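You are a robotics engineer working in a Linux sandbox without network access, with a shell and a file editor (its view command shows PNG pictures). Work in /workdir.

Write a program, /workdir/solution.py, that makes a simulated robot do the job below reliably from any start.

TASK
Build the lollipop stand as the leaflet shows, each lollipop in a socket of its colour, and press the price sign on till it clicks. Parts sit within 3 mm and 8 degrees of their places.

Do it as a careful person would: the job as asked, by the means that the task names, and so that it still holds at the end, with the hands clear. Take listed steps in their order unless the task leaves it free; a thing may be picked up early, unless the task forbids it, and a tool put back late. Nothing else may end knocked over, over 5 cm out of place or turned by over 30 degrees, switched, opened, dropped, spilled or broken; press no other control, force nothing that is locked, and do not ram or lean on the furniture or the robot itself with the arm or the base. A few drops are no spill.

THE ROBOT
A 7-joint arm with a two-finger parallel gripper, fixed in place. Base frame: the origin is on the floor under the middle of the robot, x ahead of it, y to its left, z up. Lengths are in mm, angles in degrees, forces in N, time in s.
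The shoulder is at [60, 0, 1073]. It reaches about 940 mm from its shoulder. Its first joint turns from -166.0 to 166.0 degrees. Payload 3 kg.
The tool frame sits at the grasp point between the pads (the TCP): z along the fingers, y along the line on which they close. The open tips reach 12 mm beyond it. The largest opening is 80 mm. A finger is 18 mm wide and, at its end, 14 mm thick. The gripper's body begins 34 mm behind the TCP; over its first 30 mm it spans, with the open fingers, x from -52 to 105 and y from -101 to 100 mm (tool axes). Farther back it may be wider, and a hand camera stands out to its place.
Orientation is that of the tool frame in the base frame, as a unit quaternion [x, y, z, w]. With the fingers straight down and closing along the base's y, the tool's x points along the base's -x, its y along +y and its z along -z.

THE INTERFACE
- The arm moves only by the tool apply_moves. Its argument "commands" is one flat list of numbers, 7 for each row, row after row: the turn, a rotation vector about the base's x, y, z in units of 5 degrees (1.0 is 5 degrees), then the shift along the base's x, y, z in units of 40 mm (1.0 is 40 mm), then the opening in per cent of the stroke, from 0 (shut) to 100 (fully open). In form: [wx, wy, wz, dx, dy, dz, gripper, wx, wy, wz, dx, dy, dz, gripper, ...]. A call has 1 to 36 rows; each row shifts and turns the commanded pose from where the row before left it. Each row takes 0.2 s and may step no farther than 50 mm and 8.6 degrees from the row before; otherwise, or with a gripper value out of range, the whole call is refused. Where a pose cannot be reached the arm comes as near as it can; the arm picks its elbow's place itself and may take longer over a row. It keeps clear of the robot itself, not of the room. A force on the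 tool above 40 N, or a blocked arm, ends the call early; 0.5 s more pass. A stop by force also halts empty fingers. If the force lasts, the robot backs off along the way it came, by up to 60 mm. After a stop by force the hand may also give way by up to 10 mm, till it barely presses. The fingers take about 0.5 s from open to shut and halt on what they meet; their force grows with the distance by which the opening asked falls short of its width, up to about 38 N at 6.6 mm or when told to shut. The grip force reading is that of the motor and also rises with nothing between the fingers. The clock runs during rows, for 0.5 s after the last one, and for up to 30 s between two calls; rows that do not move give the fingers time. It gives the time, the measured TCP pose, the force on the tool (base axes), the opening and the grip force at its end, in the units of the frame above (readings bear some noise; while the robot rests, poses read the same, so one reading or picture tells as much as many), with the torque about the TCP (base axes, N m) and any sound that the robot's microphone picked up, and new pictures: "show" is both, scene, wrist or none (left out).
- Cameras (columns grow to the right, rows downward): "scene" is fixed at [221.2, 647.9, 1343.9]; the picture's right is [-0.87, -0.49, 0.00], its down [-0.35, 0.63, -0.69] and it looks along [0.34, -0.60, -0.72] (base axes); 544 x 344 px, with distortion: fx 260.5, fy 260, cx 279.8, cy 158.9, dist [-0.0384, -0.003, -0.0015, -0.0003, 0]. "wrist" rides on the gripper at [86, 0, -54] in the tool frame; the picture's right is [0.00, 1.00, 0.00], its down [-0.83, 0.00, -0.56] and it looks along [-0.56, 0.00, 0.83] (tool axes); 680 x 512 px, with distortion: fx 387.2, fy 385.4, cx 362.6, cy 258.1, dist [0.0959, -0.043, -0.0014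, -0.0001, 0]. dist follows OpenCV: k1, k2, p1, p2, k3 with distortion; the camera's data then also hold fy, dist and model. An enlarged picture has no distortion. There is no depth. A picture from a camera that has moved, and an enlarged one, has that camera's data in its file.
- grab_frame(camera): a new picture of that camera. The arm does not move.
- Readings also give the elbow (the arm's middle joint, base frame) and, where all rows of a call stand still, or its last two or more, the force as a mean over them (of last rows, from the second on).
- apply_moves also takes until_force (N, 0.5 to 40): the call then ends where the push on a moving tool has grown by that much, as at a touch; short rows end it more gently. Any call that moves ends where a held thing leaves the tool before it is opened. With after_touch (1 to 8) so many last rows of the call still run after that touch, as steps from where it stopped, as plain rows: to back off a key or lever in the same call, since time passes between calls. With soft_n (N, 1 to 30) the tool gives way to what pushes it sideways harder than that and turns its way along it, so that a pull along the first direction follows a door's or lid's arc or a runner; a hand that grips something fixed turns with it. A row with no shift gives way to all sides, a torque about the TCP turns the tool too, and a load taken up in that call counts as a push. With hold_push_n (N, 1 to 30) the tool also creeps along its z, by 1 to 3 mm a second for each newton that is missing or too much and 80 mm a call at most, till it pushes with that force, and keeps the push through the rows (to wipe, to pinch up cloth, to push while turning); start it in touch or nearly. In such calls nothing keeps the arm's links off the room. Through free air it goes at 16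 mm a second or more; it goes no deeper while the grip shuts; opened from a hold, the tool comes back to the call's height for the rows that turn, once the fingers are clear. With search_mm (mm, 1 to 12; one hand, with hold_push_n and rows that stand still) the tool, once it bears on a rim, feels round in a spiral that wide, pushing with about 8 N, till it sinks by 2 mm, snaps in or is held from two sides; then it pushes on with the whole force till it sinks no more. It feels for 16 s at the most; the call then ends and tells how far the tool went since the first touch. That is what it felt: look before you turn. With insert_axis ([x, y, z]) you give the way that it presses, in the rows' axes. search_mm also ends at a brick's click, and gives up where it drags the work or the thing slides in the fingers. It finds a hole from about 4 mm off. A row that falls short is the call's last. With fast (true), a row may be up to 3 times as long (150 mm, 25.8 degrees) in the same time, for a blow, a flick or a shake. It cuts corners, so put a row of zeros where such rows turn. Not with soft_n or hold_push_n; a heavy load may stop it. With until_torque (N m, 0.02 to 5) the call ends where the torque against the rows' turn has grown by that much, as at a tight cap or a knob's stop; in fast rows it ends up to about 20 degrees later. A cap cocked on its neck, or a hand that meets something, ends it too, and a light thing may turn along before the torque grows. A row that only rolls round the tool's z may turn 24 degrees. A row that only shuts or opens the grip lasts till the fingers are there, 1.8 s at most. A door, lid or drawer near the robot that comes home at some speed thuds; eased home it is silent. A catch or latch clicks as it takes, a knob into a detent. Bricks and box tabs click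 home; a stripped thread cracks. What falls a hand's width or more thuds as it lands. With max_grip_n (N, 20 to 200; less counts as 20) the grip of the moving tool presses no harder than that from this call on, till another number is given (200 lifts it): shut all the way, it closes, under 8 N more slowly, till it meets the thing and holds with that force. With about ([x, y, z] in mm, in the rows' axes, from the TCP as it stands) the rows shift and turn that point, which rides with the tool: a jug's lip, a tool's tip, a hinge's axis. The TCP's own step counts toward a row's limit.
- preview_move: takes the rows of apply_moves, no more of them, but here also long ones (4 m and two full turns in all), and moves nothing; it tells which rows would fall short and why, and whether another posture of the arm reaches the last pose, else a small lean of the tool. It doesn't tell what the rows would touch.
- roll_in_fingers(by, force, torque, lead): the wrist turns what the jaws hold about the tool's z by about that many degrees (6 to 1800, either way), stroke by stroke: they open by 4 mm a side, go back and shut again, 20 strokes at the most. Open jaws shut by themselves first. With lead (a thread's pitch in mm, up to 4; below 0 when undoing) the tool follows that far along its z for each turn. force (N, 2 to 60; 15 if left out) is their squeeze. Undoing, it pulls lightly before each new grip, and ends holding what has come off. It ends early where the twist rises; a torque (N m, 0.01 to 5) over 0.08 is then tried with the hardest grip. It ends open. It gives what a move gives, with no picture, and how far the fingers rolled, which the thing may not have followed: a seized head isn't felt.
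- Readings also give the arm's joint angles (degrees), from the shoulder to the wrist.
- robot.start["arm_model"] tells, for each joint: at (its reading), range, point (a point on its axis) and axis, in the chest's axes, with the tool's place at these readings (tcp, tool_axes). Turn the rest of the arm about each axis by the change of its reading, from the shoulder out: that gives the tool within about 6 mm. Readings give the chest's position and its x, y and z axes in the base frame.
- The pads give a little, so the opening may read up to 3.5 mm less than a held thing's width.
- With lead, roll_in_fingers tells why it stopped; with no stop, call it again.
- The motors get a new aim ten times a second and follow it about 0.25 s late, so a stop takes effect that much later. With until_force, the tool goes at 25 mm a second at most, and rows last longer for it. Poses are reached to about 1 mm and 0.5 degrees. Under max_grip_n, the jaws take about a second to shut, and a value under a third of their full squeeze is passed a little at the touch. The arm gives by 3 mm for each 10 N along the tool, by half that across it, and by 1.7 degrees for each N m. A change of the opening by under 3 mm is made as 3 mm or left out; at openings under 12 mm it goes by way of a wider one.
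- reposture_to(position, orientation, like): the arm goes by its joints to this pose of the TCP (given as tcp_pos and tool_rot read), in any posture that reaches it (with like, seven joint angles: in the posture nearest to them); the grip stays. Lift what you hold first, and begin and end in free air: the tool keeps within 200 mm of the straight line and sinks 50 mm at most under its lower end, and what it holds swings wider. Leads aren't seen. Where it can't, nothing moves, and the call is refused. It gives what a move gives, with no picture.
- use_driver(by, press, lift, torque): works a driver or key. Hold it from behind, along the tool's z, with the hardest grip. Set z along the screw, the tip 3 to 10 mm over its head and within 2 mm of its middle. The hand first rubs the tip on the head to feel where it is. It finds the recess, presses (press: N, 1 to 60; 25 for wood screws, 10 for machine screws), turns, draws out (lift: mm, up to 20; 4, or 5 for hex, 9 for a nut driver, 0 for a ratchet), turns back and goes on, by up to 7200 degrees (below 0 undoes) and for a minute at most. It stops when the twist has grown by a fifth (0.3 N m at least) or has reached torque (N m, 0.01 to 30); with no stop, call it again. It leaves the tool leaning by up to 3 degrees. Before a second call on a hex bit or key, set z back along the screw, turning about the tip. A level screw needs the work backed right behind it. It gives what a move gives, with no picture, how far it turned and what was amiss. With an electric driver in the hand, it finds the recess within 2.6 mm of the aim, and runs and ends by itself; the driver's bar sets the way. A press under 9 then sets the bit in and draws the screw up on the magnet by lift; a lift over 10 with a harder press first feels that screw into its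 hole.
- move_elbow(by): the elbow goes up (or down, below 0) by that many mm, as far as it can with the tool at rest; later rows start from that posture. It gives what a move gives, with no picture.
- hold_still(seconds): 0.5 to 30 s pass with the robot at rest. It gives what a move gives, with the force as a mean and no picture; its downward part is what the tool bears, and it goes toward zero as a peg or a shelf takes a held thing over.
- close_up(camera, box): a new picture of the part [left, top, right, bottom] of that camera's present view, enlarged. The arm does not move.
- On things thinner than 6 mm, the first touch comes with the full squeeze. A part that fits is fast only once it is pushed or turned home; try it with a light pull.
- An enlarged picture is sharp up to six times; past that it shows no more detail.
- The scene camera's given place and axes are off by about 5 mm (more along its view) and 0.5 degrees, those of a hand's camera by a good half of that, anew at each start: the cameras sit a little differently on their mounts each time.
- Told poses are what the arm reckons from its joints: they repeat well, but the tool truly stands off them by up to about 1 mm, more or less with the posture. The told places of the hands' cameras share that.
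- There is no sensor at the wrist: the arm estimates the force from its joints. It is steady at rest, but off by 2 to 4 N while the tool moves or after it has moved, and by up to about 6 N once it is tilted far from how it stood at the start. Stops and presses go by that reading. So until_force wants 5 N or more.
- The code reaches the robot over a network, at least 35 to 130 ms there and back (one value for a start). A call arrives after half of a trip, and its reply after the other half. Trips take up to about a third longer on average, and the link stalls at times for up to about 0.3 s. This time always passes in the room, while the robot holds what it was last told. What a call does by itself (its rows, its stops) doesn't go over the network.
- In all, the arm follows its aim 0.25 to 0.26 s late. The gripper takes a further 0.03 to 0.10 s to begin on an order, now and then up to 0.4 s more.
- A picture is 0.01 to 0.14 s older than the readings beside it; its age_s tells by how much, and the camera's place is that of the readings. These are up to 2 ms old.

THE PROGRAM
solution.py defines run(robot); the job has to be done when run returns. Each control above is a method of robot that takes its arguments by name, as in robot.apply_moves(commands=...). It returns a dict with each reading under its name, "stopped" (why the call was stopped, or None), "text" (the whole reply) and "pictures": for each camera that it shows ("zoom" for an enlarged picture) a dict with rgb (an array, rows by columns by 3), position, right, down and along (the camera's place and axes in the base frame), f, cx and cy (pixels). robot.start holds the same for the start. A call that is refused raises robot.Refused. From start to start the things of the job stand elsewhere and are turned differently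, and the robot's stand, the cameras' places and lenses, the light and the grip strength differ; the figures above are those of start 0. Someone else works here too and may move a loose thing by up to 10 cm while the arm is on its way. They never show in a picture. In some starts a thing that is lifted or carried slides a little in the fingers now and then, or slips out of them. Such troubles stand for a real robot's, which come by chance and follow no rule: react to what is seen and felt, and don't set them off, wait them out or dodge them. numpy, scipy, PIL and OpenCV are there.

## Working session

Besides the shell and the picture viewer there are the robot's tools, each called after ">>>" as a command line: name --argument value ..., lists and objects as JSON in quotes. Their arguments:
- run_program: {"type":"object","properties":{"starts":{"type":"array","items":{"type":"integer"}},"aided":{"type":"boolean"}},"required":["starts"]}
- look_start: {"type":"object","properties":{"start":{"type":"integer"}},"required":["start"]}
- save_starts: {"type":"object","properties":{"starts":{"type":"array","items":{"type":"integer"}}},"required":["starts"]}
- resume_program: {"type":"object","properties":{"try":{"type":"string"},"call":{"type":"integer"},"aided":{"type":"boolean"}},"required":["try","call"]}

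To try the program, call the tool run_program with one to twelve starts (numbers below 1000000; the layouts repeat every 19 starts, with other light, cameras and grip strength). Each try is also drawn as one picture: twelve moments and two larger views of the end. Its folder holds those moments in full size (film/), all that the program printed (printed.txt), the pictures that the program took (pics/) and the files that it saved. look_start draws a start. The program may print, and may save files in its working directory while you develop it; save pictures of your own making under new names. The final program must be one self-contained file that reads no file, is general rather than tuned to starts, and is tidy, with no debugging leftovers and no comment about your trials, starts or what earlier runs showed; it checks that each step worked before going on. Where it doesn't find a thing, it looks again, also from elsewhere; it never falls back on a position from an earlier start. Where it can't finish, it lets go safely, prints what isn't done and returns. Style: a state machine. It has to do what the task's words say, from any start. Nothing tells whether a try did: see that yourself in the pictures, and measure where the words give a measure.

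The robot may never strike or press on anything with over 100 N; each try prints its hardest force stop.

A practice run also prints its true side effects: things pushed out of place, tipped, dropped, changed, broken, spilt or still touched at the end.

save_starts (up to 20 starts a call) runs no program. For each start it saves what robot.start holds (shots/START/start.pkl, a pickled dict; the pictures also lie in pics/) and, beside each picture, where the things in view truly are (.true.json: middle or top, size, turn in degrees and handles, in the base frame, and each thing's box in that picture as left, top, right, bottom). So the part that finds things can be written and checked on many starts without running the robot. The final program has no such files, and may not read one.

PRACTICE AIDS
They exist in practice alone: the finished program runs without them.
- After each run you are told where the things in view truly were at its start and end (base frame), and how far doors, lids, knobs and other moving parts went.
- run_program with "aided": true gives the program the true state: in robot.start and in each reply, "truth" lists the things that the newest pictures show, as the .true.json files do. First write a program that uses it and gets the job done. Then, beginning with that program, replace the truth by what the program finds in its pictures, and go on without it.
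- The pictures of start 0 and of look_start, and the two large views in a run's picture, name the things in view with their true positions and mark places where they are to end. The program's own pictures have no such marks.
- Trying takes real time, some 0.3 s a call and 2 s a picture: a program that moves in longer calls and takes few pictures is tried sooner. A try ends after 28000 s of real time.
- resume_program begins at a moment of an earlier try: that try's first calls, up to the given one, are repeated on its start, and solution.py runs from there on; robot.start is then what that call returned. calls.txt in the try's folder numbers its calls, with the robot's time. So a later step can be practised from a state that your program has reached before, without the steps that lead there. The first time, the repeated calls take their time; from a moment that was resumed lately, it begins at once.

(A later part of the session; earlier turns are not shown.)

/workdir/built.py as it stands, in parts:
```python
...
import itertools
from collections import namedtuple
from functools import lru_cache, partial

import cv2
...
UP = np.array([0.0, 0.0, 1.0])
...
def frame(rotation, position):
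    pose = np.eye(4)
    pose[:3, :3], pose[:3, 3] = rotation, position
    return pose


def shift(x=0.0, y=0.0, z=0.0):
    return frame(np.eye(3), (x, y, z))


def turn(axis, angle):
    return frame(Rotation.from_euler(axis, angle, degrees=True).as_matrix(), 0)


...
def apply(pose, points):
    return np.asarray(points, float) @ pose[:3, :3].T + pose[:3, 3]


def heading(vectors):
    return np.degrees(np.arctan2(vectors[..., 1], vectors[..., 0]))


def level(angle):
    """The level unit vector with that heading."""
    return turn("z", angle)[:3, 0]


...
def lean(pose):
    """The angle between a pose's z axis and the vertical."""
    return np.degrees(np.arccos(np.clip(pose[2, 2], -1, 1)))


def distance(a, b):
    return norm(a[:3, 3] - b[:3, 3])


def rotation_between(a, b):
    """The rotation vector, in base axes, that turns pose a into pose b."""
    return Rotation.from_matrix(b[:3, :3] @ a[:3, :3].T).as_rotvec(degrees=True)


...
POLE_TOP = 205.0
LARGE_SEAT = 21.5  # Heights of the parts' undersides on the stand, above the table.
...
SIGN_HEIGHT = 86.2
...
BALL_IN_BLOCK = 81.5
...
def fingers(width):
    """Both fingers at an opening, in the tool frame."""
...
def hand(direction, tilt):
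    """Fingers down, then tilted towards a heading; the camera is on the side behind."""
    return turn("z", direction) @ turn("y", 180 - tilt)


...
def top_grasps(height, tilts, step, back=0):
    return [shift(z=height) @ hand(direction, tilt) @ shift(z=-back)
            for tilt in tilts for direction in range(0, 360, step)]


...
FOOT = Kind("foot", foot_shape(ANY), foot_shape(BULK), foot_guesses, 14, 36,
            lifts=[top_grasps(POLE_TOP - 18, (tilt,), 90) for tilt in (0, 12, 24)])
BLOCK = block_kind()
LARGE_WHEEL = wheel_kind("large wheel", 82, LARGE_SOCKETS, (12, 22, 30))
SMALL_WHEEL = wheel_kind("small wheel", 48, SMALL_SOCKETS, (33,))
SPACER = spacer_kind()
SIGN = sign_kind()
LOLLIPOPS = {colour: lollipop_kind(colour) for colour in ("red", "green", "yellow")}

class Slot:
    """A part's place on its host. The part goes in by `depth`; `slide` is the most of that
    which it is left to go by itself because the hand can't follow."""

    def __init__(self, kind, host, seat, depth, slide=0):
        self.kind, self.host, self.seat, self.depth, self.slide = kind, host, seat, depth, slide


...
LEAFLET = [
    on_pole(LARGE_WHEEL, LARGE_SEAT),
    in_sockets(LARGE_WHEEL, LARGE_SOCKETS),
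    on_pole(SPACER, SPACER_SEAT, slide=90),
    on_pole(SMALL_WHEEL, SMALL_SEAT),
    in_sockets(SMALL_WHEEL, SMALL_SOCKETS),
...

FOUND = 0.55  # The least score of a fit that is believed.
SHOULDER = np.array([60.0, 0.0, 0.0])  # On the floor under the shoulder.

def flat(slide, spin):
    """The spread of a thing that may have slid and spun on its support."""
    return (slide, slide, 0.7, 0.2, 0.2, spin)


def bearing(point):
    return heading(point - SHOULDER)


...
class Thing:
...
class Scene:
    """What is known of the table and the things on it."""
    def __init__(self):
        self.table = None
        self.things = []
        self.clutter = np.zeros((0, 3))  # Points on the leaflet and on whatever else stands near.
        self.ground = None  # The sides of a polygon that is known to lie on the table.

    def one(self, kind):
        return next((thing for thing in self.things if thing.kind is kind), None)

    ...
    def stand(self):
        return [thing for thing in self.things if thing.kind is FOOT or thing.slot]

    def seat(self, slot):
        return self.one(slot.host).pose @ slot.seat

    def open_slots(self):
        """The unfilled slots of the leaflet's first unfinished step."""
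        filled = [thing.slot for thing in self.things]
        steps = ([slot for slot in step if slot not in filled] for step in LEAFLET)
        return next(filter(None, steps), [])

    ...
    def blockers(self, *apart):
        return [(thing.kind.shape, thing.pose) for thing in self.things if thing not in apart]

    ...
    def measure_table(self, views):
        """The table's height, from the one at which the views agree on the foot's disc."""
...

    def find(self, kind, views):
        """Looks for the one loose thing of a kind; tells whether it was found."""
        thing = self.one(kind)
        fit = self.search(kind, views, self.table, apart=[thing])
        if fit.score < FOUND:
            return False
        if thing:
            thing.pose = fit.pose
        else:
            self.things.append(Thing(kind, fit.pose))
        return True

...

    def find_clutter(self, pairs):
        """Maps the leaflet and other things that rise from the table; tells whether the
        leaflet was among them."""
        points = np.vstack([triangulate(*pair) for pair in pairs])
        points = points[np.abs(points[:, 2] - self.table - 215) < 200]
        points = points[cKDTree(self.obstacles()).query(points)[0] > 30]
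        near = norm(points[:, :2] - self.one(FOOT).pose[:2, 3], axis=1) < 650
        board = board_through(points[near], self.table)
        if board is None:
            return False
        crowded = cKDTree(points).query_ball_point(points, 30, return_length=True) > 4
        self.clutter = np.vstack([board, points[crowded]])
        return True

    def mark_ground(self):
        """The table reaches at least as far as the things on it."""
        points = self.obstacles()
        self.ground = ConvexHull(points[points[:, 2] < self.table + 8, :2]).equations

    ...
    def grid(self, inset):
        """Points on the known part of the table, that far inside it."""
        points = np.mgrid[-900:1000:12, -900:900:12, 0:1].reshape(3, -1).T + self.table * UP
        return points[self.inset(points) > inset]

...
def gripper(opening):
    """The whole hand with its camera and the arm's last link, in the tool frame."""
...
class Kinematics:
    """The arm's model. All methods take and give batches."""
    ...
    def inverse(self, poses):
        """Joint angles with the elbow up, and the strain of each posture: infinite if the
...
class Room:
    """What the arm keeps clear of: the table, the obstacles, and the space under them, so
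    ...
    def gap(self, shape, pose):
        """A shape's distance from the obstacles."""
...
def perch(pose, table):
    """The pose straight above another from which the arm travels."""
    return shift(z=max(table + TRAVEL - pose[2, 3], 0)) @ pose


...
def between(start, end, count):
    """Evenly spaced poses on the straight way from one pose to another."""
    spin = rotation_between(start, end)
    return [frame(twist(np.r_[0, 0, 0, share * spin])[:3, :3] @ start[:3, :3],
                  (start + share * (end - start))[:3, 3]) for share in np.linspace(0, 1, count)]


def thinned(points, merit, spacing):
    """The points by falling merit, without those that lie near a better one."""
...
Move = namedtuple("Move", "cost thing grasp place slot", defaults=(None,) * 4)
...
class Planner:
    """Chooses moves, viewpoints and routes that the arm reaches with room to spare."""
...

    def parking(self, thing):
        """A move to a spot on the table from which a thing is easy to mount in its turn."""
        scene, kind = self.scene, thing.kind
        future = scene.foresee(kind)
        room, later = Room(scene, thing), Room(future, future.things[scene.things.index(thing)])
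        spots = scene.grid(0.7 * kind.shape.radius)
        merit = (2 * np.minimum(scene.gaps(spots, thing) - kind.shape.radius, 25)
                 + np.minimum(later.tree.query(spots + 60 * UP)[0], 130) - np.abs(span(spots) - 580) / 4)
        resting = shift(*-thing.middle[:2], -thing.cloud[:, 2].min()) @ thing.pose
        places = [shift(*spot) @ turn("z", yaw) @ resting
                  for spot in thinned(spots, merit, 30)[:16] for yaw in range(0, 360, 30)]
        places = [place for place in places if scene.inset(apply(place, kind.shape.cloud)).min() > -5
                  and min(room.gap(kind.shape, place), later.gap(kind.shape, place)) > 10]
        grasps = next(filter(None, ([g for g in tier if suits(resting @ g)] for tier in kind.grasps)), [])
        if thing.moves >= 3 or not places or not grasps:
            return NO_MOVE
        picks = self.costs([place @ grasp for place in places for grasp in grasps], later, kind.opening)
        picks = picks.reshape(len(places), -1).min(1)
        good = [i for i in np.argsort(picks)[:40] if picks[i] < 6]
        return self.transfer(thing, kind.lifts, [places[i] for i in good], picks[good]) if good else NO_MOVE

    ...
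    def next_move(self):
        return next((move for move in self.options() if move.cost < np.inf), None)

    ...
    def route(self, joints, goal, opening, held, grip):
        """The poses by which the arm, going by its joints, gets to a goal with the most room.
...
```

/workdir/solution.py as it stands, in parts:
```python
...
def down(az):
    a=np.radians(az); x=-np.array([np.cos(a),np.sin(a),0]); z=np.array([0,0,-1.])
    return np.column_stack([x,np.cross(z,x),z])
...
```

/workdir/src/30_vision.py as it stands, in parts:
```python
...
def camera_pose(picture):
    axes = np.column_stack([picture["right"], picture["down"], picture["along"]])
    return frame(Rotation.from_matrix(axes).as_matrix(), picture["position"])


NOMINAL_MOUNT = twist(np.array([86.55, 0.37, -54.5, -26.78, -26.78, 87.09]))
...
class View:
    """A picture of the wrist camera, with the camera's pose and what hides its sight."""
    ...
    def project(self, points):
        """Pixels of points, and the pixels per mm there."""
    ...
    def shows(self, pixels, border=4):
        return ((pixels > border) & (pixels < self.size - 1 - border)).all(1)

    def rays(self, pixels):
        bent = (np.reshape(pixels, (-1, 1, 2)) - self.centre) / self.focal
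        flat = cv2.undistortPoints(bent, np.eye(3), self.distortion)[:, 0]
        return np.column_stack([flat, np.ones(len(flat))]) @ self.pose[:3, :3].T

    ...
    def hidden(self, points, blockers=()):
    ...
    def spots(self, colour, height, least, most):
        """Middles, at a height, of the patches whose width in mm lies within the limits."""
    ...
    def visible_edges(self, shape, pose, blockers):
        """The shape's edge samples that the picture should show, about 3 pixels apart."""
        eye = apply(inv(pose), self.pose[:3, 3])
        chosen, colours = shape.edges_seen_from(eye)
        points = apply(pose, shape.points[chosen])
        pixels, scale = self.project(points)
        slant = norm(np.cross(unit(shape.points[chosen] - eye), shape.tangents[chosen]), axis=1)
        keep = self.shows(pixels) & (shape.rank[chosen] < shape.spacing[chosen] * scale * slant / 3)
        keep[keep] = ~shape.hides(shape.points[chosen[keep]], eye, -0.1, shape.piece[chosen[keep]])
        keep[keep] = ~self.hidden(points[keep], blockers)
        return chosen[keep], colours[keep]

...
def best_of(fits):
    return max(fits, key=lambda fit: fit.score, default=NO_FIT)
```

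```bash
cd /workdir && cat > src/55_arm.py <<'E'


# ---------------------------------------------------------------------------- the arm

class Setback(Exception):
    """A step didn't work. The job goes on from a new look and a new plan."""


class Impasse(Exception):
    """The job can't be finished."""


class Arm:
    """The robot's controls, in poses and mm, and what its hand holds."""

    def __init__(self, robot):
        self.robot = robot
        self.kinematics = Kinematics(robot.start)
        self.mount = NOMINAL_MOUNT  # The camera's pose in the tool frame.
        self.opening = 80.0
        self.held, self.grip = None, None  # A thing, and its pose in the tool frame.
        self.clicks = 0
        self.note(robot.start, None)

    def note(self, reply, aim):
        self.pose = frame(Rotation.from_quat(reply["tool_rot"]).as_matrix(), reply["tcp_pos"])
        self.joints = np.array(reply["joint angles"])
        self.width = reply["gripper_width"]
        self.stopped = reply["stopped"]
        self.clicks += "snap" in (reply.get("heard") or "")
        arrived = aim is not None and not self.stopped and distance(aim, self.pose) < 4
        self.aim = aim if arrived else self.pose
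        if self.held:
            self.held.pose = self.pose @ self.grip
            if self.width < self.held.kind.width - 7:
                raise Setback(f"the {self.held.kind.name} slipped out of the fingers")
        return arrived

    def follow(self, poses, **options):
        """Goes through poses, one row each; tells whether the tool reached the last."""
        rows = [(*rotation_between(a, b) / 5, *(b - a)[:3, 3] / 40, self.opening / 0.8)
                for a, b in zip([self.aim] + poses, poses)]
        return self.note(self.robot.apply_moves(commands=np.ravel(rows).tolist(), **options), poses[-1])

    def move(self, goal, step=40, **options):
        """Goes straight to a pose."""
        rows = max(distance(self.aim, goal) / step, norm(rotation_between(self.aim, goal)) / 5)
        if not self.follow(between(self.aim, goal, min(int(rows), 34) + 2)[1:], **options):
            raise Setback(f"the hand fell short of its aim ({self.stopped})")

    def lower(self, goal, heights, force):
        """Comes down through heights above a pose till it meets something; gives its height then."""
        self.follow([shift(z=height) @ goal for height in heights], until_force=force)
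        return (self.pose - goal)[2, 3]

    def jump(self, goal):
        """Goes to a pose by the joints."""
        like = self.kinematics.inverse(goal[None])[0][0]
        reply = self.robot.reposture_to(position=goal[:3, 3].tolist(), like=like.tolist(),
                                        orientation=Rotation.from_matrix(goal[:3, :3]).as_quat().tolist())
        if not self.note(reply, goal):
            raise Setback(f"the arm fell short of its aim ({self.stopped})")

    def open(self, opening):
        self.held, self.opening = None, opening
        self.follow([self.aim] * 2)

    def take(self, thing):
        self.open(0)
        if abs(self.width - thing.kind.width) > 4:
            raise Setback(f"the fingers missed the {thing.kind.name}")
        self.held, self.grip = thing, inv(self.pose) @ thing.pose

    def look(self, box=None):
        """A view from the wrist, enlarged if a box of pixels is given."""
        if box is None:
            picture = self.robot.grab_frame(camera="wrist")["pictures"]["wrist"]
        else:
            picture = self.robot.close_up(camera="wrist", box=[int(b) for b in box])["pictures"]["zoom"]
        self.pose = camera_pose(picture) @ inv(NOMINAL_MOUNT)
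        if self.held:
            self.held.pose = self.pose @ self.grip
        return View(picture, self.pose @ self.mount, [(fingers(round(self.width)), self.pose)])
E
cat > src/60_job.py <<'E'


# ---------------------------------------------------------------------------- the job

State = Enum("State", "CALIBRATE SURVEY STUDY SEARCH CHOOSE PICK CARRY PLACE CHECK PRESS "
                      "INSPECT RECOVER GIVE_UP DONE")
FINGER_BOXES = [(130, 340, 345, 512), (380, 340, 595, 512)]
SHOULDER_HEIGHT = 1073.0
MOST_SETBACKS = 25


def lookout(direction, reach, height, tilt, facing=None):
    """A pose for looking round, high above the table."""
    place = SHOULDER + reach * level(direction) + (SHOULDER_HEIGHT + height) * UP
    return shift(*place) @ hand(direction if facing is None else facing, tilt)


class Job:
    """The state machine: each state is the method of its name and returns the next state."""

    def __init__(self, robot):
        self.arm = Arm(robot)
        self.scene = Scene()
        self.planner = Planner(self.arm.kinematics, self.scene)
        self.refusal = robot.Refused
        self.move = None
        self.origin = None  # Where the held thing was taken from.
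        self.setbacks = 0
        self.pressed = False

    def run(self):
        state = State.CALIBRATE
        while state is not State.DONE:
            try:
                state = getattr(self, state.name.lower())()
            except (Setback, self.refusal) as setback:
                print(f"Setback in {state.name}: {setback}")
                self.setbacks += 1
                state = State.RECOVER if self.setbacks <= MOST_SETBACKS else State.GIVE_UP
                if self.setbacks > MOST_SETBACKS + 3:
                    break
            except Impasse as impasse:
                print(f"Can't go on: {impasse}")
                state = State.GIVE_UP
        self.report()

    # ------------------------------------------------------------------------ states

    def calibrate(self):
        """Finds how the camera sits on the hand from how it sees the fingers."""
        arm = self.arm
        arm.move(shift(z=max(SHOULDER_HEIGHT + 80 - arm.pose[2, 3], 0)) @ arm.pose)
        fits = []
        for direction in (40, 10, 70, 25, 55):
            arm.jump(lookout(direction, 500, 90, -25))
            views = [arm.look(box) for box in FINGER_BOXES]
            for view in views:
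                view.pose, view.blockers = NOMINAL_MOUNT, []
            for offset in [(0, 0, 0), *itertools.product((-2, 2), (-3, 3), (-4, 4))]:
                guess = NOMINAL_MOUNT @ shift(*offset) @ inv(NOMINAL_MOUNT)
                fits.append(align(fingers(arm.width), guess, views, (2.5, 2.5, 4, 0.25, 0.25, 0.25),
                                  pivot=NOMINAL_MOUNT))
            if best_of(fits).score > 0.68:
                break
        if best_of(fits).score > 0.45:
            arm.mount = inv(best_of(fits).pose) @ NOMINAL_MOUNT
        return State.SURVEY

    def survey(self):
        """Looks over the whole table, and at the leaflet that stands behind the foot."""
        scene, views = self.scene, []
        for directions in ((105, 75, 45, 15, -15), (-40, -70, -100), (0, 30, 60, 90)):
            views += [self.look_from(lookout(direction, 430, 137, -7)) for direction in directions]
            scene.measure_table(views)
            if scene.table and scene.find(FOOT, views):
                break
        else:
            raise Impasse("the foot is nowhere to be seen")
        for kind in KINDS:
            scene.find(kind, views)
        pairs = list(zip(views, views[1:]))
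        for swing in (0, 20, -20):
            facing = bearing(scene.one(FOOT).middle) + swing
            pairs.append([self.look_from(lookout(facing + side, 450, 137, 18, facing)) for side in (-13, 13)])
            if scene.find_clutter(pairs):
                break
        scene.mark_ground()
        return State.STUDY

    def study(self):
        """Looks at the stand from two sides, for its exact place and the turn of its pole."""
        scene, arm = self.scene, self.arm
        anchor, views = scene.anchor(), []
        for aside in (-40, 40, 0, -75, 75):
            view = self.look_from(self.viewpoint(anchor.middle, aside))
            if not scene.refit(anchor, [view], flat(5, 4)) and not scene.find_again(anchor, [view]):
                continue
            views.append(view)
            if anchor.kind is FOOT:
                views.append(arm.look(view.box_round(apply(anchor.pose, (0, 0, POLE_TOP - 8)), 4)))
            if len(views) > 2 * (anchor.kind is FOOT) and scene.settle_stand(views):
                return State.CARRY if arm.held else State.CHOOSE
        raise Setback("the stand can't be made out")

    def search(self):
        """Looks for what is missing: first where it was last, then all over the table."""
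        scene = self.scene
        corners = thinned(scene.grid(40), -norm(scene.grid(40) - scene.last_loss, axis=1), 190)
        for point, aside in [(scene.last_loss, 0), (scene.last_loss, -70), (scene.last_loss, 70),
                             *itertools.product(corners, (-45, 45))]:
            pose = self.planner.viewpoint(point, aside)
            if pose is not None:
                view = self.look_from(pose)
                scene.refresh(view)
                for kind in scene.missing():
                    scene.find(kind, [view])
            if not scene.missing():
                return State.CHOOSE
        raise Impasse("not found: " + ", ".join(kind.name for kind in scene.missing()))

    def choose(self):
        scene = self.scene
        if scene.stand_in_doubt:
            return State.STUDY
        if scene.missing():
            return State.SEARCH
        if not scene.open_slots():
            return State.INSPECT if self.pressed else State.PRESS
        self.move = self.planner.next_move()
        if not self.move:
            raise Impasse(f"no room or reach for the {scene.open_slots()[0].kind.name}")
        return State.PICK

    def pick(self):
        scene, arm = self.scene, self.arm
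        thing, grasp = self.move.thing, self.move.grasp
        if not scene.refresh(self.look_down(thing.middle, perch(thing.pose @ grasp, scene.table))):
            return State.CHOOSE
        self.travel(perch(thing.pose @ grasp, scene.table))
        arm.opening = thing.kind.opening
        goal = thing.pose @ grasp
        arm.move(shift(z=max(50, scene.table + 115 - goal[2, 3])) @ goal)
        view = arm.look()
        if not scene.refresh(view) or not scene.refit(thing, [view], flat(1.5, 2), thing.kind.shape):
            raise Setback(f"the {thing.kind.name} or a neighbour isn't where it was")
        goal = thing.pose @ grasp
        arm.move(shift(z=(arm.aim - goal)[2, 3]) @ goal)
        arm.move(goal, step=5, until_force=7)
        arm.take(thing)
        self.origin = thing.pose
        arm.move(shift(z=8 if thing.kind is FOOT else 30) @ arm.aim, step=10)
        if thing.kind is not FOOT:
            arm.move(perch(arm.aim, scene.table))
        return State.CARRY

    def carry(self):
        """Takes the held thing to above its place, and makes sure that all is as it was there."""
        scene, arm, move = self.scene, self.arm, self.move
        if move.thing.kind is FOOT:
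            arm.move(shift(z=8) @ move.place @ inv(arm.grip), step=8, until_force=12)
            return State.PLACE
        if move.slot:
            move = self.move = self.planner.placing(move.thing, arm.grip, move.slot)
            if move.cost == np.inf:
                raise Setback("the place is out of reach now")
        above = perch(move.place @ inv(arm.grip), scene.table)
        self.travel(above)
        view = arm.look()
        self.refit_grip(view)
        scene.refresh(view, arm.held)
        return State.STUDY if scene.stand_in_doubt else State.PLACE

    def place(self):
        arm, move = self.arm, self.move
        if move.slot:
            self.insert(move.slot)
            move.thing.slot = move.slot
        else:
            self.put_down(move.place)
            move.thing.moves += 1
        self.let_go()
        return State.CHECK

    def check(self):
        """Looks whether the thing is where it was put."""
        scene, thing = self.scene, self.move.thing
        view = self.look_down(thing.middle, self.arm.aim)
        if not thing.slot:
            scene.refresh(view)
            return State.CHOOSE
        for aside in (-50, 50, None):
            scene.refresh(view)
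            if scene.seated(thing, [view]):
                return State.CHOOSE
            if aside:
                view = self.look_from(self.viewpoint(thing.middle, aside))
        scene.lose(thing)
        raise Setback(f"the {thing.kind.name} isn't in its place")

    def press(self):
        """Presses on the sign's top edge with shut fingers, ever harder, till it clicks."""
        scene, arm, sign = self.scene, self.arm, self.scene.one(SIGN)
        pushes = [sign.pose @ shift(z=SIGN_HEIGHT) @ push @ shift(z=-12) for push in top_grasps(0, (0, 10), 90)]
        costs = self.planner.costs([shift(z=15) @ push for push in pushes], Room(scene), 0)
        push = pushes[np.argmin(costs + [0.5, 0, 0.5, 0, 3, 2, 3, 2])]
        self.travel(perch(push, scene.table))
        arm.open(0)
        arm.move(shift(z=15) @ push, step=10, until_force=7)
        for force in (10, 15, 20, 26, 33):
            start = (arm.aim - push)[2, 3]
            arm.lower(push, np.linspace(start, -14, 25)[1:], force)
            if arm.clicks:
                break
        arm.move(perch(push, scene.table))
        if not arm.clicks:
            raise Setback("the sign didn't click")
        self.pressed = True
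        return State.INSPECT

    def inspect(self):
        """Looks at the finished stand from several sides till every part was seen in its place."""
        scene = self.scene
        self.arm.open(80)
        unseen = [thing for thing in scene.things if thing.slot]
        for aside in (-45, 45, 0, -90, 90):
            view = self.look_from(self.viewpoint(scene.one(SPACER).middle, aside))
            scene.refresh(view)
            unseen = [thing for thing in unseen if not scene.seated(thing, [view])]
            if not unseen:
                return State.DONE
        print("Not seen in the last look:", ", ".join(thing.kind.name for thing in unseen))
        return State.DONE

    def recover(self):
        """Frees the hand and takes it up, so that the job can go on from a new look."""
        scene, arm = self.scene, self.arm
        if scene.ground is None:
            return State.CALIBRATE
        if arm.held and arm.width < arm.held.kind.width - 7:
            if arm.held.kind is FOOT:
                scene.stand_in_doubt = True
            else:
                scene.lose(arm.held)
            arm.held = None
        if arm.held:
            self.put_back()
        else:
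            arm.open(max(arm.opening, arm.width + 12 if arm.width < 68 else 80))
            arm.move(perch(arm.aim, scene.table))
        return State.CHOOSE

    def give_up(self):
        if self.scene.ground is not None:
            self.recover()
        return State.DONE

    # ------------------------------------------------------------------------ skills

    def travel(self, goal):
        arm = self.arm
        if distance(arm.aim, goal) < 15 and norm(rotation_between(arm.aim, goal)) < 5:
            return
        known = self.scene.ground is not None
        for stop in self.planner.route(arm.joints, goal, 80, arm.held, arm.grip) if known else [goal]:
            arm.jump(stop)

    def viewpoint(self, point, aside=0):
        pose = self.planner.viewpoint(point, aside)
        if pose is None:
            raise Setback("there is no pose to look from")
        return pose

    def look_from(self, pose):
        self.travel(pose)
        return self.arm.look()

    def look_down(self, point, pose):
        """A view of a point: from the given pose if it shows from there."""
        x, y, z = apply(inv(pose @ self.arm.mount), point)
        return self.look_from(pose if abs(x) < 0.6 * z and -0.5 * z < y < 0.3 * z else self.viewpoint(point))

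    def refit_grip(self, view):
        """Measures how the held thing sits in the fingers, in which it may have slid."""
        arm, thing = self.arm, self.arm.held
        fits = []
        for spread in ((1, 0.4, 1, 1.5, 2, 1), (4, 1, 4, 5, 10, 4)):
            fits.append(align(thing.kind.shape, thing.pose, [view], spread, pivot=arm.pose))
        fit = fits[0] if fits[0].score > 0.9 * fits[1].score else fits[1]
        if fit.score < 0.4:
            raise Setback(f"the {thing.kind.name} can't be made out in the fingers")
        thing.pose, arm.grip = fit.pose, inv(arm.pose) @ fit.pose

    def insert(self, slot):
        """Lines the held part up with its slot from a close look and lowers it in."""
        scene, arm = self.scene, self.arm
        host, kind = scene.one(slot.host), slot.kind
        spin = inv(scene.seat(slot)) @ shift(z=-slot.slide) @ self.move.place
        spin[:3, 3] = 0
        for attempt, nudge in enumerate((0, 0, 1.5, -1.5)):
            hover = slot.depth + (40 if slot.host is FOOT else 12)
            arm.move(shift(z=hover) @ scene.seat(slot) @ spin @ inv(arm.grip))
            view = arm.look()
            self.refit_grip(view)
            if not scene.refit(host, [view], (0.7, 0.7, 0.3, 0.03, 0.03, 0.7), host.kind.shape):
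                scene.stand_in_doubt = True
                raise Setback(f"the {host.kind.name} isn't where it was")
            goal = scene.seat(slot) @ spin @ inv(arm.grip)
            goal = shift(*nudge * level(heading(goal[:3, 1]) + 90)) @ goal
            arm.move(shift(z=slot.depth + 6) @ goal)
            end = self.planner.lowest(goal, slot.slide, arm.held) if slot.slide else -3
            heights = np.r_[np.arange(slot.depth + 4, max(slot.depth - 9, end + 4), -2),
                            np.arange(slot.depth - 12, end + 7, -10), end + 4, end + 2, end]
            height = arm.lower(goal, heights, 7)
            if end + 6 < height < slot.depth - 8:
                height = arm.lower(goal, heights[heights < height], 9)
            if height < max(end + 4, 3):
                kind = kind
                arm.held.pose = scene.seat(slot) @ spin
                return
        raise Setback(f"the {kind.name} doesn't go in")

    def put_down(self, place):
        """Lowers the held thing till it rests at a place."""
        arm = self.arm
        goal = place @ inv(arm.grip)
        arm.move(shift(z=min(30, (arm.aim - goal)[2, 3])) @ goal)
        height = arm.lower(goal, np.arange((arm.aim - goal)[2, 3] - 1, -5, -1.5), 6)
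        if height > 6:
            raise Setback(f"something is in the way of the {arm.held.kind.name}")
        pose, arm.held.pose = place, self.origin
        self.scene.move(arm.held, pose)

    def put_back(self):
        arm = self.arm
        if arm.held.kind is not FOOT:
            arm.move(perch(arm.aim, self.scene.table))
            self.travel(perch(self.origin @ inv(arm.grip), self.scene.table))
        self.put_down(self.origin)
        self.let_go()

    def let_go(self):
        arm, thing = self.arm, self.arm.held
        arm.open(thing.kind.opening)
        if thing.kind is SIGN and thing.slot:
            arm.move(arm.aim @ shift(z=-45), step=12)
        arm.move(shift(z=25) @ arm.aim, step=12)
        arm.move(perch(arm.aim, self.scene.table))

    def report(self):
        filled = [thing.slot for thing in self.scene.things]
        undone = [slot.kind.name for step in LEAFLET for slot in step if slot not in filled]
        if undone or not self.pressed:
            print("Not done: " + ", ".join([f"mount the {name}" for name in undone] + ["press the sign on"]))
        else:
            print("The stand is built and its sign has clicked.")


def run(robot):
    Job(robot).run()
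E
python - <<'E'
def rep(a,b):
    global s
    assert s.count(a)==1,a
    s=s.replace(a,b)
p='src/10_geometry.py'; s=open(p).read()
rep("from collections import namedtuple\n","from collections import namedtuple\nfrom enum import Enum\n")
open(p,'w').write(s)
p='src/30_vision.py'; s=open(p).read()
rep('''    def rays(self, pixels):''','''    def box_round(self, point, zoom):
        """The box of pixels for an enlarged picture of a point."""
        half = self.size / zoom / 2
        middle = np.clip(self.project(point)[0][0], half, self.size - half)
        return (*middle - half, *middle + half)

    def rays(self, pixels):''')
open(p,'w').write(s)
p='src/40_kinds.py'; s=open(p).read()
rep('''

class Slot:''','''KINDS = [BLOCK, *LOLLIPOPS.values(), LARGE_WHEEL, SMALL_WHEEL, SPACER, SIGN]


class Slot:''')
open(p,'w').write(s)
p='src/50_plan.py'; s=open(p).read()
rep('''    def parking(self''','''    def placing(self, thing, grip, slot):
        """The cheapest way to fill a slot with a thing that is in the hand already."""
        places = [shift(z=slot.slide) @ self.scene.seat(slot) @ spin for spin in slot.kind.turns]
        costs = self.costs([place @ inv(grip) for place in places], Room(self.scene, thing), thing.kind.opening)
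        return Move(costs.min(), thing, inv(grip), places[costs.argmin()], slot)

    def lowest(self, goal, most, held):
        """The least height above a pose, up to `most`, to which the hand can come down."""
        room, shape = Room(self.scene, held), gripper(held.kind.opening)
        return next((h + 1 for h in range(most, -1, -1) if room.gap(shape, shift(z=h) @ goal) < 2.5), 0)

    def parking(self''')
open(p,'w').write(s)
p='src/45_scene.py'; s=open(p).read()
rep('''        self.ground = None''','''        self.stand_in_doubt = True
        self.last_loss = None  # Where the thing that was lost last had been.
        self.ground = None''')
a=s.index('    def find(self'); b=s.index('    def find_clutter')
s=s[:a]+'''    def missing(self):
        """The kinds of which fewer are known than the job needs."""
        needed = [BLOCK] + [slot.kind for step in LEAFLET for slot in step]
        count = Counter(kind.name for kind in needed) - Counter(t.kind.name for t in self.things)
        return [kind for kind in KINDS if count[kind.name]]

    def lose(self, thing):
        self.things.remove(thing)
        self.last_loss = np.append(thing.middle[:2], self.table)

    def add(self, kind, pose):
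        self.things.append(Thing(kind, pose))
        self.clutter = self.clutter[cKDTree(self.things[-1].cloud).query(self.clutter)[0] > 15]

    def find(self, kind, views):
        """Adds what the views show of a missing kind; tells whether one is known now."""
        if kind.name.endswith("lollipop"):
            self.find_in_block(kind, views)
        if kind is FOOT and not self.one(FOOT) or any(kind is other for other in self.missing()):
            fit = self.search(kind, views, self.table)
            if fit.score > FOUND and all(distance(fit.pose, t.pose) > 15 for t in self.things):
                self.add(kind, fit.pose)
        return self.one(kind) is not None

    def find_in_block(self, kind, views):
        block = self.one(BLOCK)
        for view in views if block else []:
            for x, y, _ in view.spots(kind.name.split()[0], self.table + BALL_IN_BLOCK + 3, 13, 38):
                guess = shift(x, y, self.table + BALL_IN_BLOCK)
                in_block = (np.abs((inv(block.pose) @ guess)[:2, 3]) < (68, 104)).all()
                if in_block and all(distance(guess, thing.pose) > 20 for thing in self.things):
                    fit = align(kind.outline, guess, views, flat(4, 0.1), self.blockers())
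                    if fit.score > FOUND:
                        self.add(kind, fit.pose)

    def anchor(self):
        """The part by which the stand is followed."""
        wheel = self.one(LARGE_WHEEL)
        return wheel if wheel and wheel.slot else self.one(FOOT)

    def relocate(self, thing, pose):
        """Takes a new pose from a picture. A stand or block that was moved moves as a whole."""
        motion = pose @ inv(thing.pose)
        if distance(thing.pose, pose) < 6 and norm(rotation_between(thing.pose, pose)) < 5:
            thing.pose = pose
        elif thing is self.anchor():
            self.move(self.one(FOOT), motion @ self.one(FOOT).pose)
        else:
            self.move(thing, pose)

    def fit(self, thing, views, spread, shape=None):
        shape = shape or (thing.kind.outline if lean(thing.pose) < 20 else thing.kind.shape)
        return align(shape, thing.pose, views, spread, self.blockers(thing))

    def refit(self, thing, views, spread, shape=None):
        """Fits a thing anew near its known pose; tells whether it is there."""
        fit = self.fit(thing, views, spread, shape)
        if fit.score > THERE and fit.seen > 15:
            self.relocate(thing, fit.pose)
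        return fit.score > THERE and fit.seen > 15

    def find_again(self, thing, views):
        """Looks all over the views for a thing that was moved."""
        apart = self.stand() if thing is self.anchor() else [thing]
        fit = self.search(thing.kind, views, self.table + LARGE_SEAT * bool(thing.slot), apart=apart)
        if fit.score > FOUND:
            self.relocate(thing, fit.pose)
        return fit.score > FOUND

    def refresh(self, view, *apart):
        """Brings what a view shows up to date; tells whether all was about where it had been."""
        calm = True
        for thing in sorted(self.things, key=lambda t: t.kind is not BLOCK):
            if thing in apart or thing in self.stand() and thing is not self.anchor():
                continue
            middle, before = thing.middle[None], thing.pose
            if not view.shows(view.project(middle)[0], 20)[0] or norm(middle - view.pose[:3, 3]) > 560:
                continue
            fit = self.fit(thing, [view], flat(3.5, 2.5))
            if fit.seen < 0.45 * len(view.visible_edges(thing.kind.outline, thing.pose, None)[0]) or fit.seen < 16:
                continue
            if fit.score > THERE:
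                self.relocate(thing, fit.pose)
            elif thing is self.anchor():
                self.stand_in_doubt, calm = True, False
            elif thing.kind.name.endswith("lollipop") or not self.find_again(thing, [view]):
                self.lose(thing)
                calm = False
            calm &= distance(before, thing.pose) < 10 and norm(rotation_between(before, thing.pose)) < 8
        return calm

    def settle_stand(self, views):
        """Takes the table's height and the pole's turn from close views of the bare foot."""
        foot = self.one(FOOT)
        if self.anchor() is foot:
            disc = align(FOOT.outline, foot.pose, views[::2], (3, 3, 4, 0.02, 0.02, 0.02), self.blockers(foot))
            if disc.score < FOUND:
                return False
            place = shift(*disc.pose[:3, 3])
            pole = best_of(align(FOOT.shape, place @ turn("z", yaw), views[1::2], (1.5, 1.5, 1, 0.05, 0.05, 8))
                           for yaw in range(0, 90, 10))
            if pole.score < 0.5:
                return False
            pose = align(FOOT.shape, place @ turn("z", heading(pole.pose[:, 0])), views,
                         (1, 1, 1, 0.02, 0.02, 1), self.blockers(foot)).pose
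            for thing in self.things:
                thing.pose = shift(z=pose[2, 3] - self.table) @ thing.pose
            foot.pose, self.table = pose, pose[2, 3]
        self.stand_in_doubt = False
        return True

    def seated(self, thing, views):
        """Whether the views show a part in its slot."""
        fit = self.fit(thing, views, (1.5, 1.5, 2, 0.2, 0.2, 2))
        if fit.score < THERE or fit.seen < 15 or distance(fit.pose, self.seat(thing.slot)) > 5:
            return False
        thing.pose = fit.pose
        return True

'''+s[b:]
rep("is believed.\n","is believed,\nTHERE = 0.42  # and of one that confirms a thing where it was expected.\n")
open(p,'w').write(s)
p='src/10_geometry.py'; s=open(p).read()
rep("import namedtuple","import Counter, namedtuple")
open(p,'w').write(s)
p='src/30_vision.py'; s=open(p).read()
rep('''        keep[keep] = ~self.hidden(points[keep], blockers)
''','''        if blockers is not None:
            keep[keep] = ~self.hidden(points[keep], blockers)
''')
open(p,'w').write(s)
E
cat > debug.py <<'E'


# ======================= dev only
import pickle, time, sys, traceback
LOG = open('log.txt', 'w')
def say(*a):
    print(*a, file=LOG, flush=True)
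def six(T): return np.r_[T[:3, 3], Rotation.from_matrix(T[:3, :3]).as_rotvec(degrees=True)]
def f1(v): return ' '.join('%.1f' % x for x in np.ravel(v))
class Rec:
    def __init__(s, robot):
        s.r = robot; s.start = robot.start; s.Refused = robot.Refused; s.n = 0; s.f = open('calls.pk', 'wb'); s.dump('start', {}, robot.start)
    def dump(s, name, kw, o):
        o = dict(o); o['pictures'] = {k: dict(p, rgb=cv2.imencode('.png', np.uint8(p['rgb']))[1]) for k, p in (o.get('pictures') or {}).items()}
        pickle.dump((name, kw, o), s.f); s.f.flush()
    def __getattr__(s, name):
        def call(**kw):
            s.n += 1
            try: o = getattr(s.r, name)(**kw)
            except s.Refused as e:
                say(s.n, name, 'REFUSED', e); s.dump(name, kw, {'refused': str(e)}); raise
            s.dump(name, kw, o)
            if 'tcp_pos' in o:
                say(' #%d' % s.n, name[:5], len(kw.get('commands', [])) // 7, 't=%.1f' % o['t'], f1(o['tcp_pos']), 'F', f1(o['ft_force']), 'w', o['gripper_width'], 'q', ' '.join('%.0f' % x for x in o['joint angles']), o['stopped'] or '', o.get('heard') or '')
            else: say(' #%d' % s.n, name)
            return o
        return call
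def trace(cls, name, fmt):
    f = getattr(cls, name)
    def g(self, *a, **k):
        pre = fmt(self, a, None, True); r = f(self, *a, **k); m = fmt(self, a, r, pre)
        if m: say(m)
        return r
    setattr(cls, name, g)
def _state(name):
    f = getattr(Job, name)
    def g(self):
        say('==', name.upper(), 'cpu %.0f' % time.process_time(), (self.move.thing.kind.name, 'cost %.1f' % self.move.cost, 'slot' if self.move.slot else 'table') if name == 'pick' else '')
        try: return f(self)
        except Exception as e:
            say('!!', type(e).__name__, e); raise
    setattr(Job, name, g)
for _s in State:
    if _s is not State.DONE: _state(_s.name.lower())
_align = align
def align(shape, guess, views, spread, blockers=(), pivot=None):
    fit = _align(shape, guess, views, spread, blockers, pivot); fr = sys._getframe(1); who = fr.f_code.co_name
    if who == 'fit': who = fr.f_back.f_code.co_name
    if who in ('refit', 'refresh', 'seated', 'refit_grip', 'settle_stand'):
        th = fr.f_locals.get('thing'); nm = th.kind.name if th else ''
        if fit.pose is None: say('   ', who, nm, 'unseen') if who != 'refresh' else 0
        elif who != 'refresh' or fit.score < 0.55 or distance(guess, fit.pose) > 2.5 or th.slot or th.kind is FOOT:
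            P = shift(*guess[:3, 3]) if pivot is None else pivot
            say('   ', who, nm, 's%.2f n%d' % (fit.score, fit.seen), 'at', f1(fit.pose[:3, 3]), 'd', f1(six(inv(P) @ fit.pose @ inv(guess) @ P)))
    return fit
def run(robot):
    t0 = time.time(); job = Job(Rec(robot) if not hasattr(robot, 'replay') else robot); globals()['JOB'] = job
    try: job.run()
    except Exception:
        say(traceback.format_exc()); print(traceback.format_exc()[-600:])
    print('setbacks', job.setbacks, 'real %.0f cpu %.0f' % (time.time() - t0, time.process_time()))
E
cat > build.sh <<'E'
#!/bin/sh
cd /workdir && cat src/[0-9]*.py > built.py && cat built.py debug.py > solution.py
E
./build.sh; python -c "import built"; wc -l built.py
```

```text
1687 built.py
```

>>> run_program --starts '[21]'

```text
start 21: the program ran to its end; ended at 571 s after 372 calls; force stops 0; side effects: none; picture: runs/015_start21/film.png
truly, at the start (base frame, mm): lollipop stand foot middle [630.0, 333.0, 843.0], turned -5.0 degrees; large socket wheel middle [841.0, 165.0, 757.0], turned -130.0 degrees; square spacer middle [718.0, 243.0, 762.0], turned 177.0 degrees; small socket wheel middle [725.0, -27.0, 757.0], turned 129.0 degrees; strawberry lollipop middle [522.0, 514.0, 790.0], turned 139.0 degrees; apple lollipop middle [484.0, 393.0, 790.0], turned 139.0 degrees; strawberry lollipop middle [521.0, 592.0, 790.0], turned 139.0 degrees; apple lollipop middle [484.0, 470.0, 790.0], turned 139.0 degrees; strawberry lollipop middle [407.0, 461.0, 790.0], turned 139.0 degrees; apple lollipop middle [598.0, 524.0, 790.0], turned 139.0 degrees; strawberry lollipop middle [524.0, 438.0, 790.0], turned 139.0 degrees; apple lollipop middle [483.0, 550.0, 790.0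], turned 139.0 degrees; mango lollipop middle [444.0, 427.0, 790.0], turned 139.0 degrees; mango lollipop middle [560.0, 557.0, 790.0], turned 139.0 degrees; mango lollipop middle [445.0, 504.0, 790.0], turned 139.0 degrees; mango lollipop middle [562.0, 480.0, 790.0], turned 139.0 degrees
truly, at the end (base frame, mm): lollipop stand foot middle [630.0, 333.0, 843.0], turned -5.0 degrees; large socket wheel middle [630.0, 333.0, 779.0], turned -95.0 degrees; small socket wheel middle [630.0, 333.0, 859.0], turned 85.0 degrees; strawberry lollipop middle [625.0, 263.0, 811.0], turned 87.0 degrees; apple lollipop middle [686.0, 381.0, 811.0], turned -133.0 degrees; strawberry lollipop middle [560.0, 341.0, 811.0], turned 10.0 degrees; apple lollipop middle [676.0, 279.0, 811.0], turned 135.0 degrees; strawberry lollipop middle [702.0, 328.0, 811.0], turned -179.0 degrees; apple lollipop middle [574.0, 286.0, 811.0], turned 107.0 degrees; strawberry lollipop middle [638.0, 406.0, 811.0], turned 178.0 degrees; apple lollipop middle [585.0, 387.0, 811.0], turned -136.0 degrees; mango lollipop middle [670.0, 330.0, 891.0], turned 91.0 degrees; mango lollipop middle [591.0, 336.0, 891.0], turned 71.0 degrees; mango lollipop middle [635.0, 372.0, 891.0], turned 131.0 degrees; mango lollipop middle [628.0, 294.0, 891.0], turned 149.0 degrees; price sign middle [630.0, 333.0, 968.0], turned 174.0 degrees
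Not seen in the last look: spacer
The stand is built and its sign has clicked.
setbacks 0 real 508 cpu 51
```

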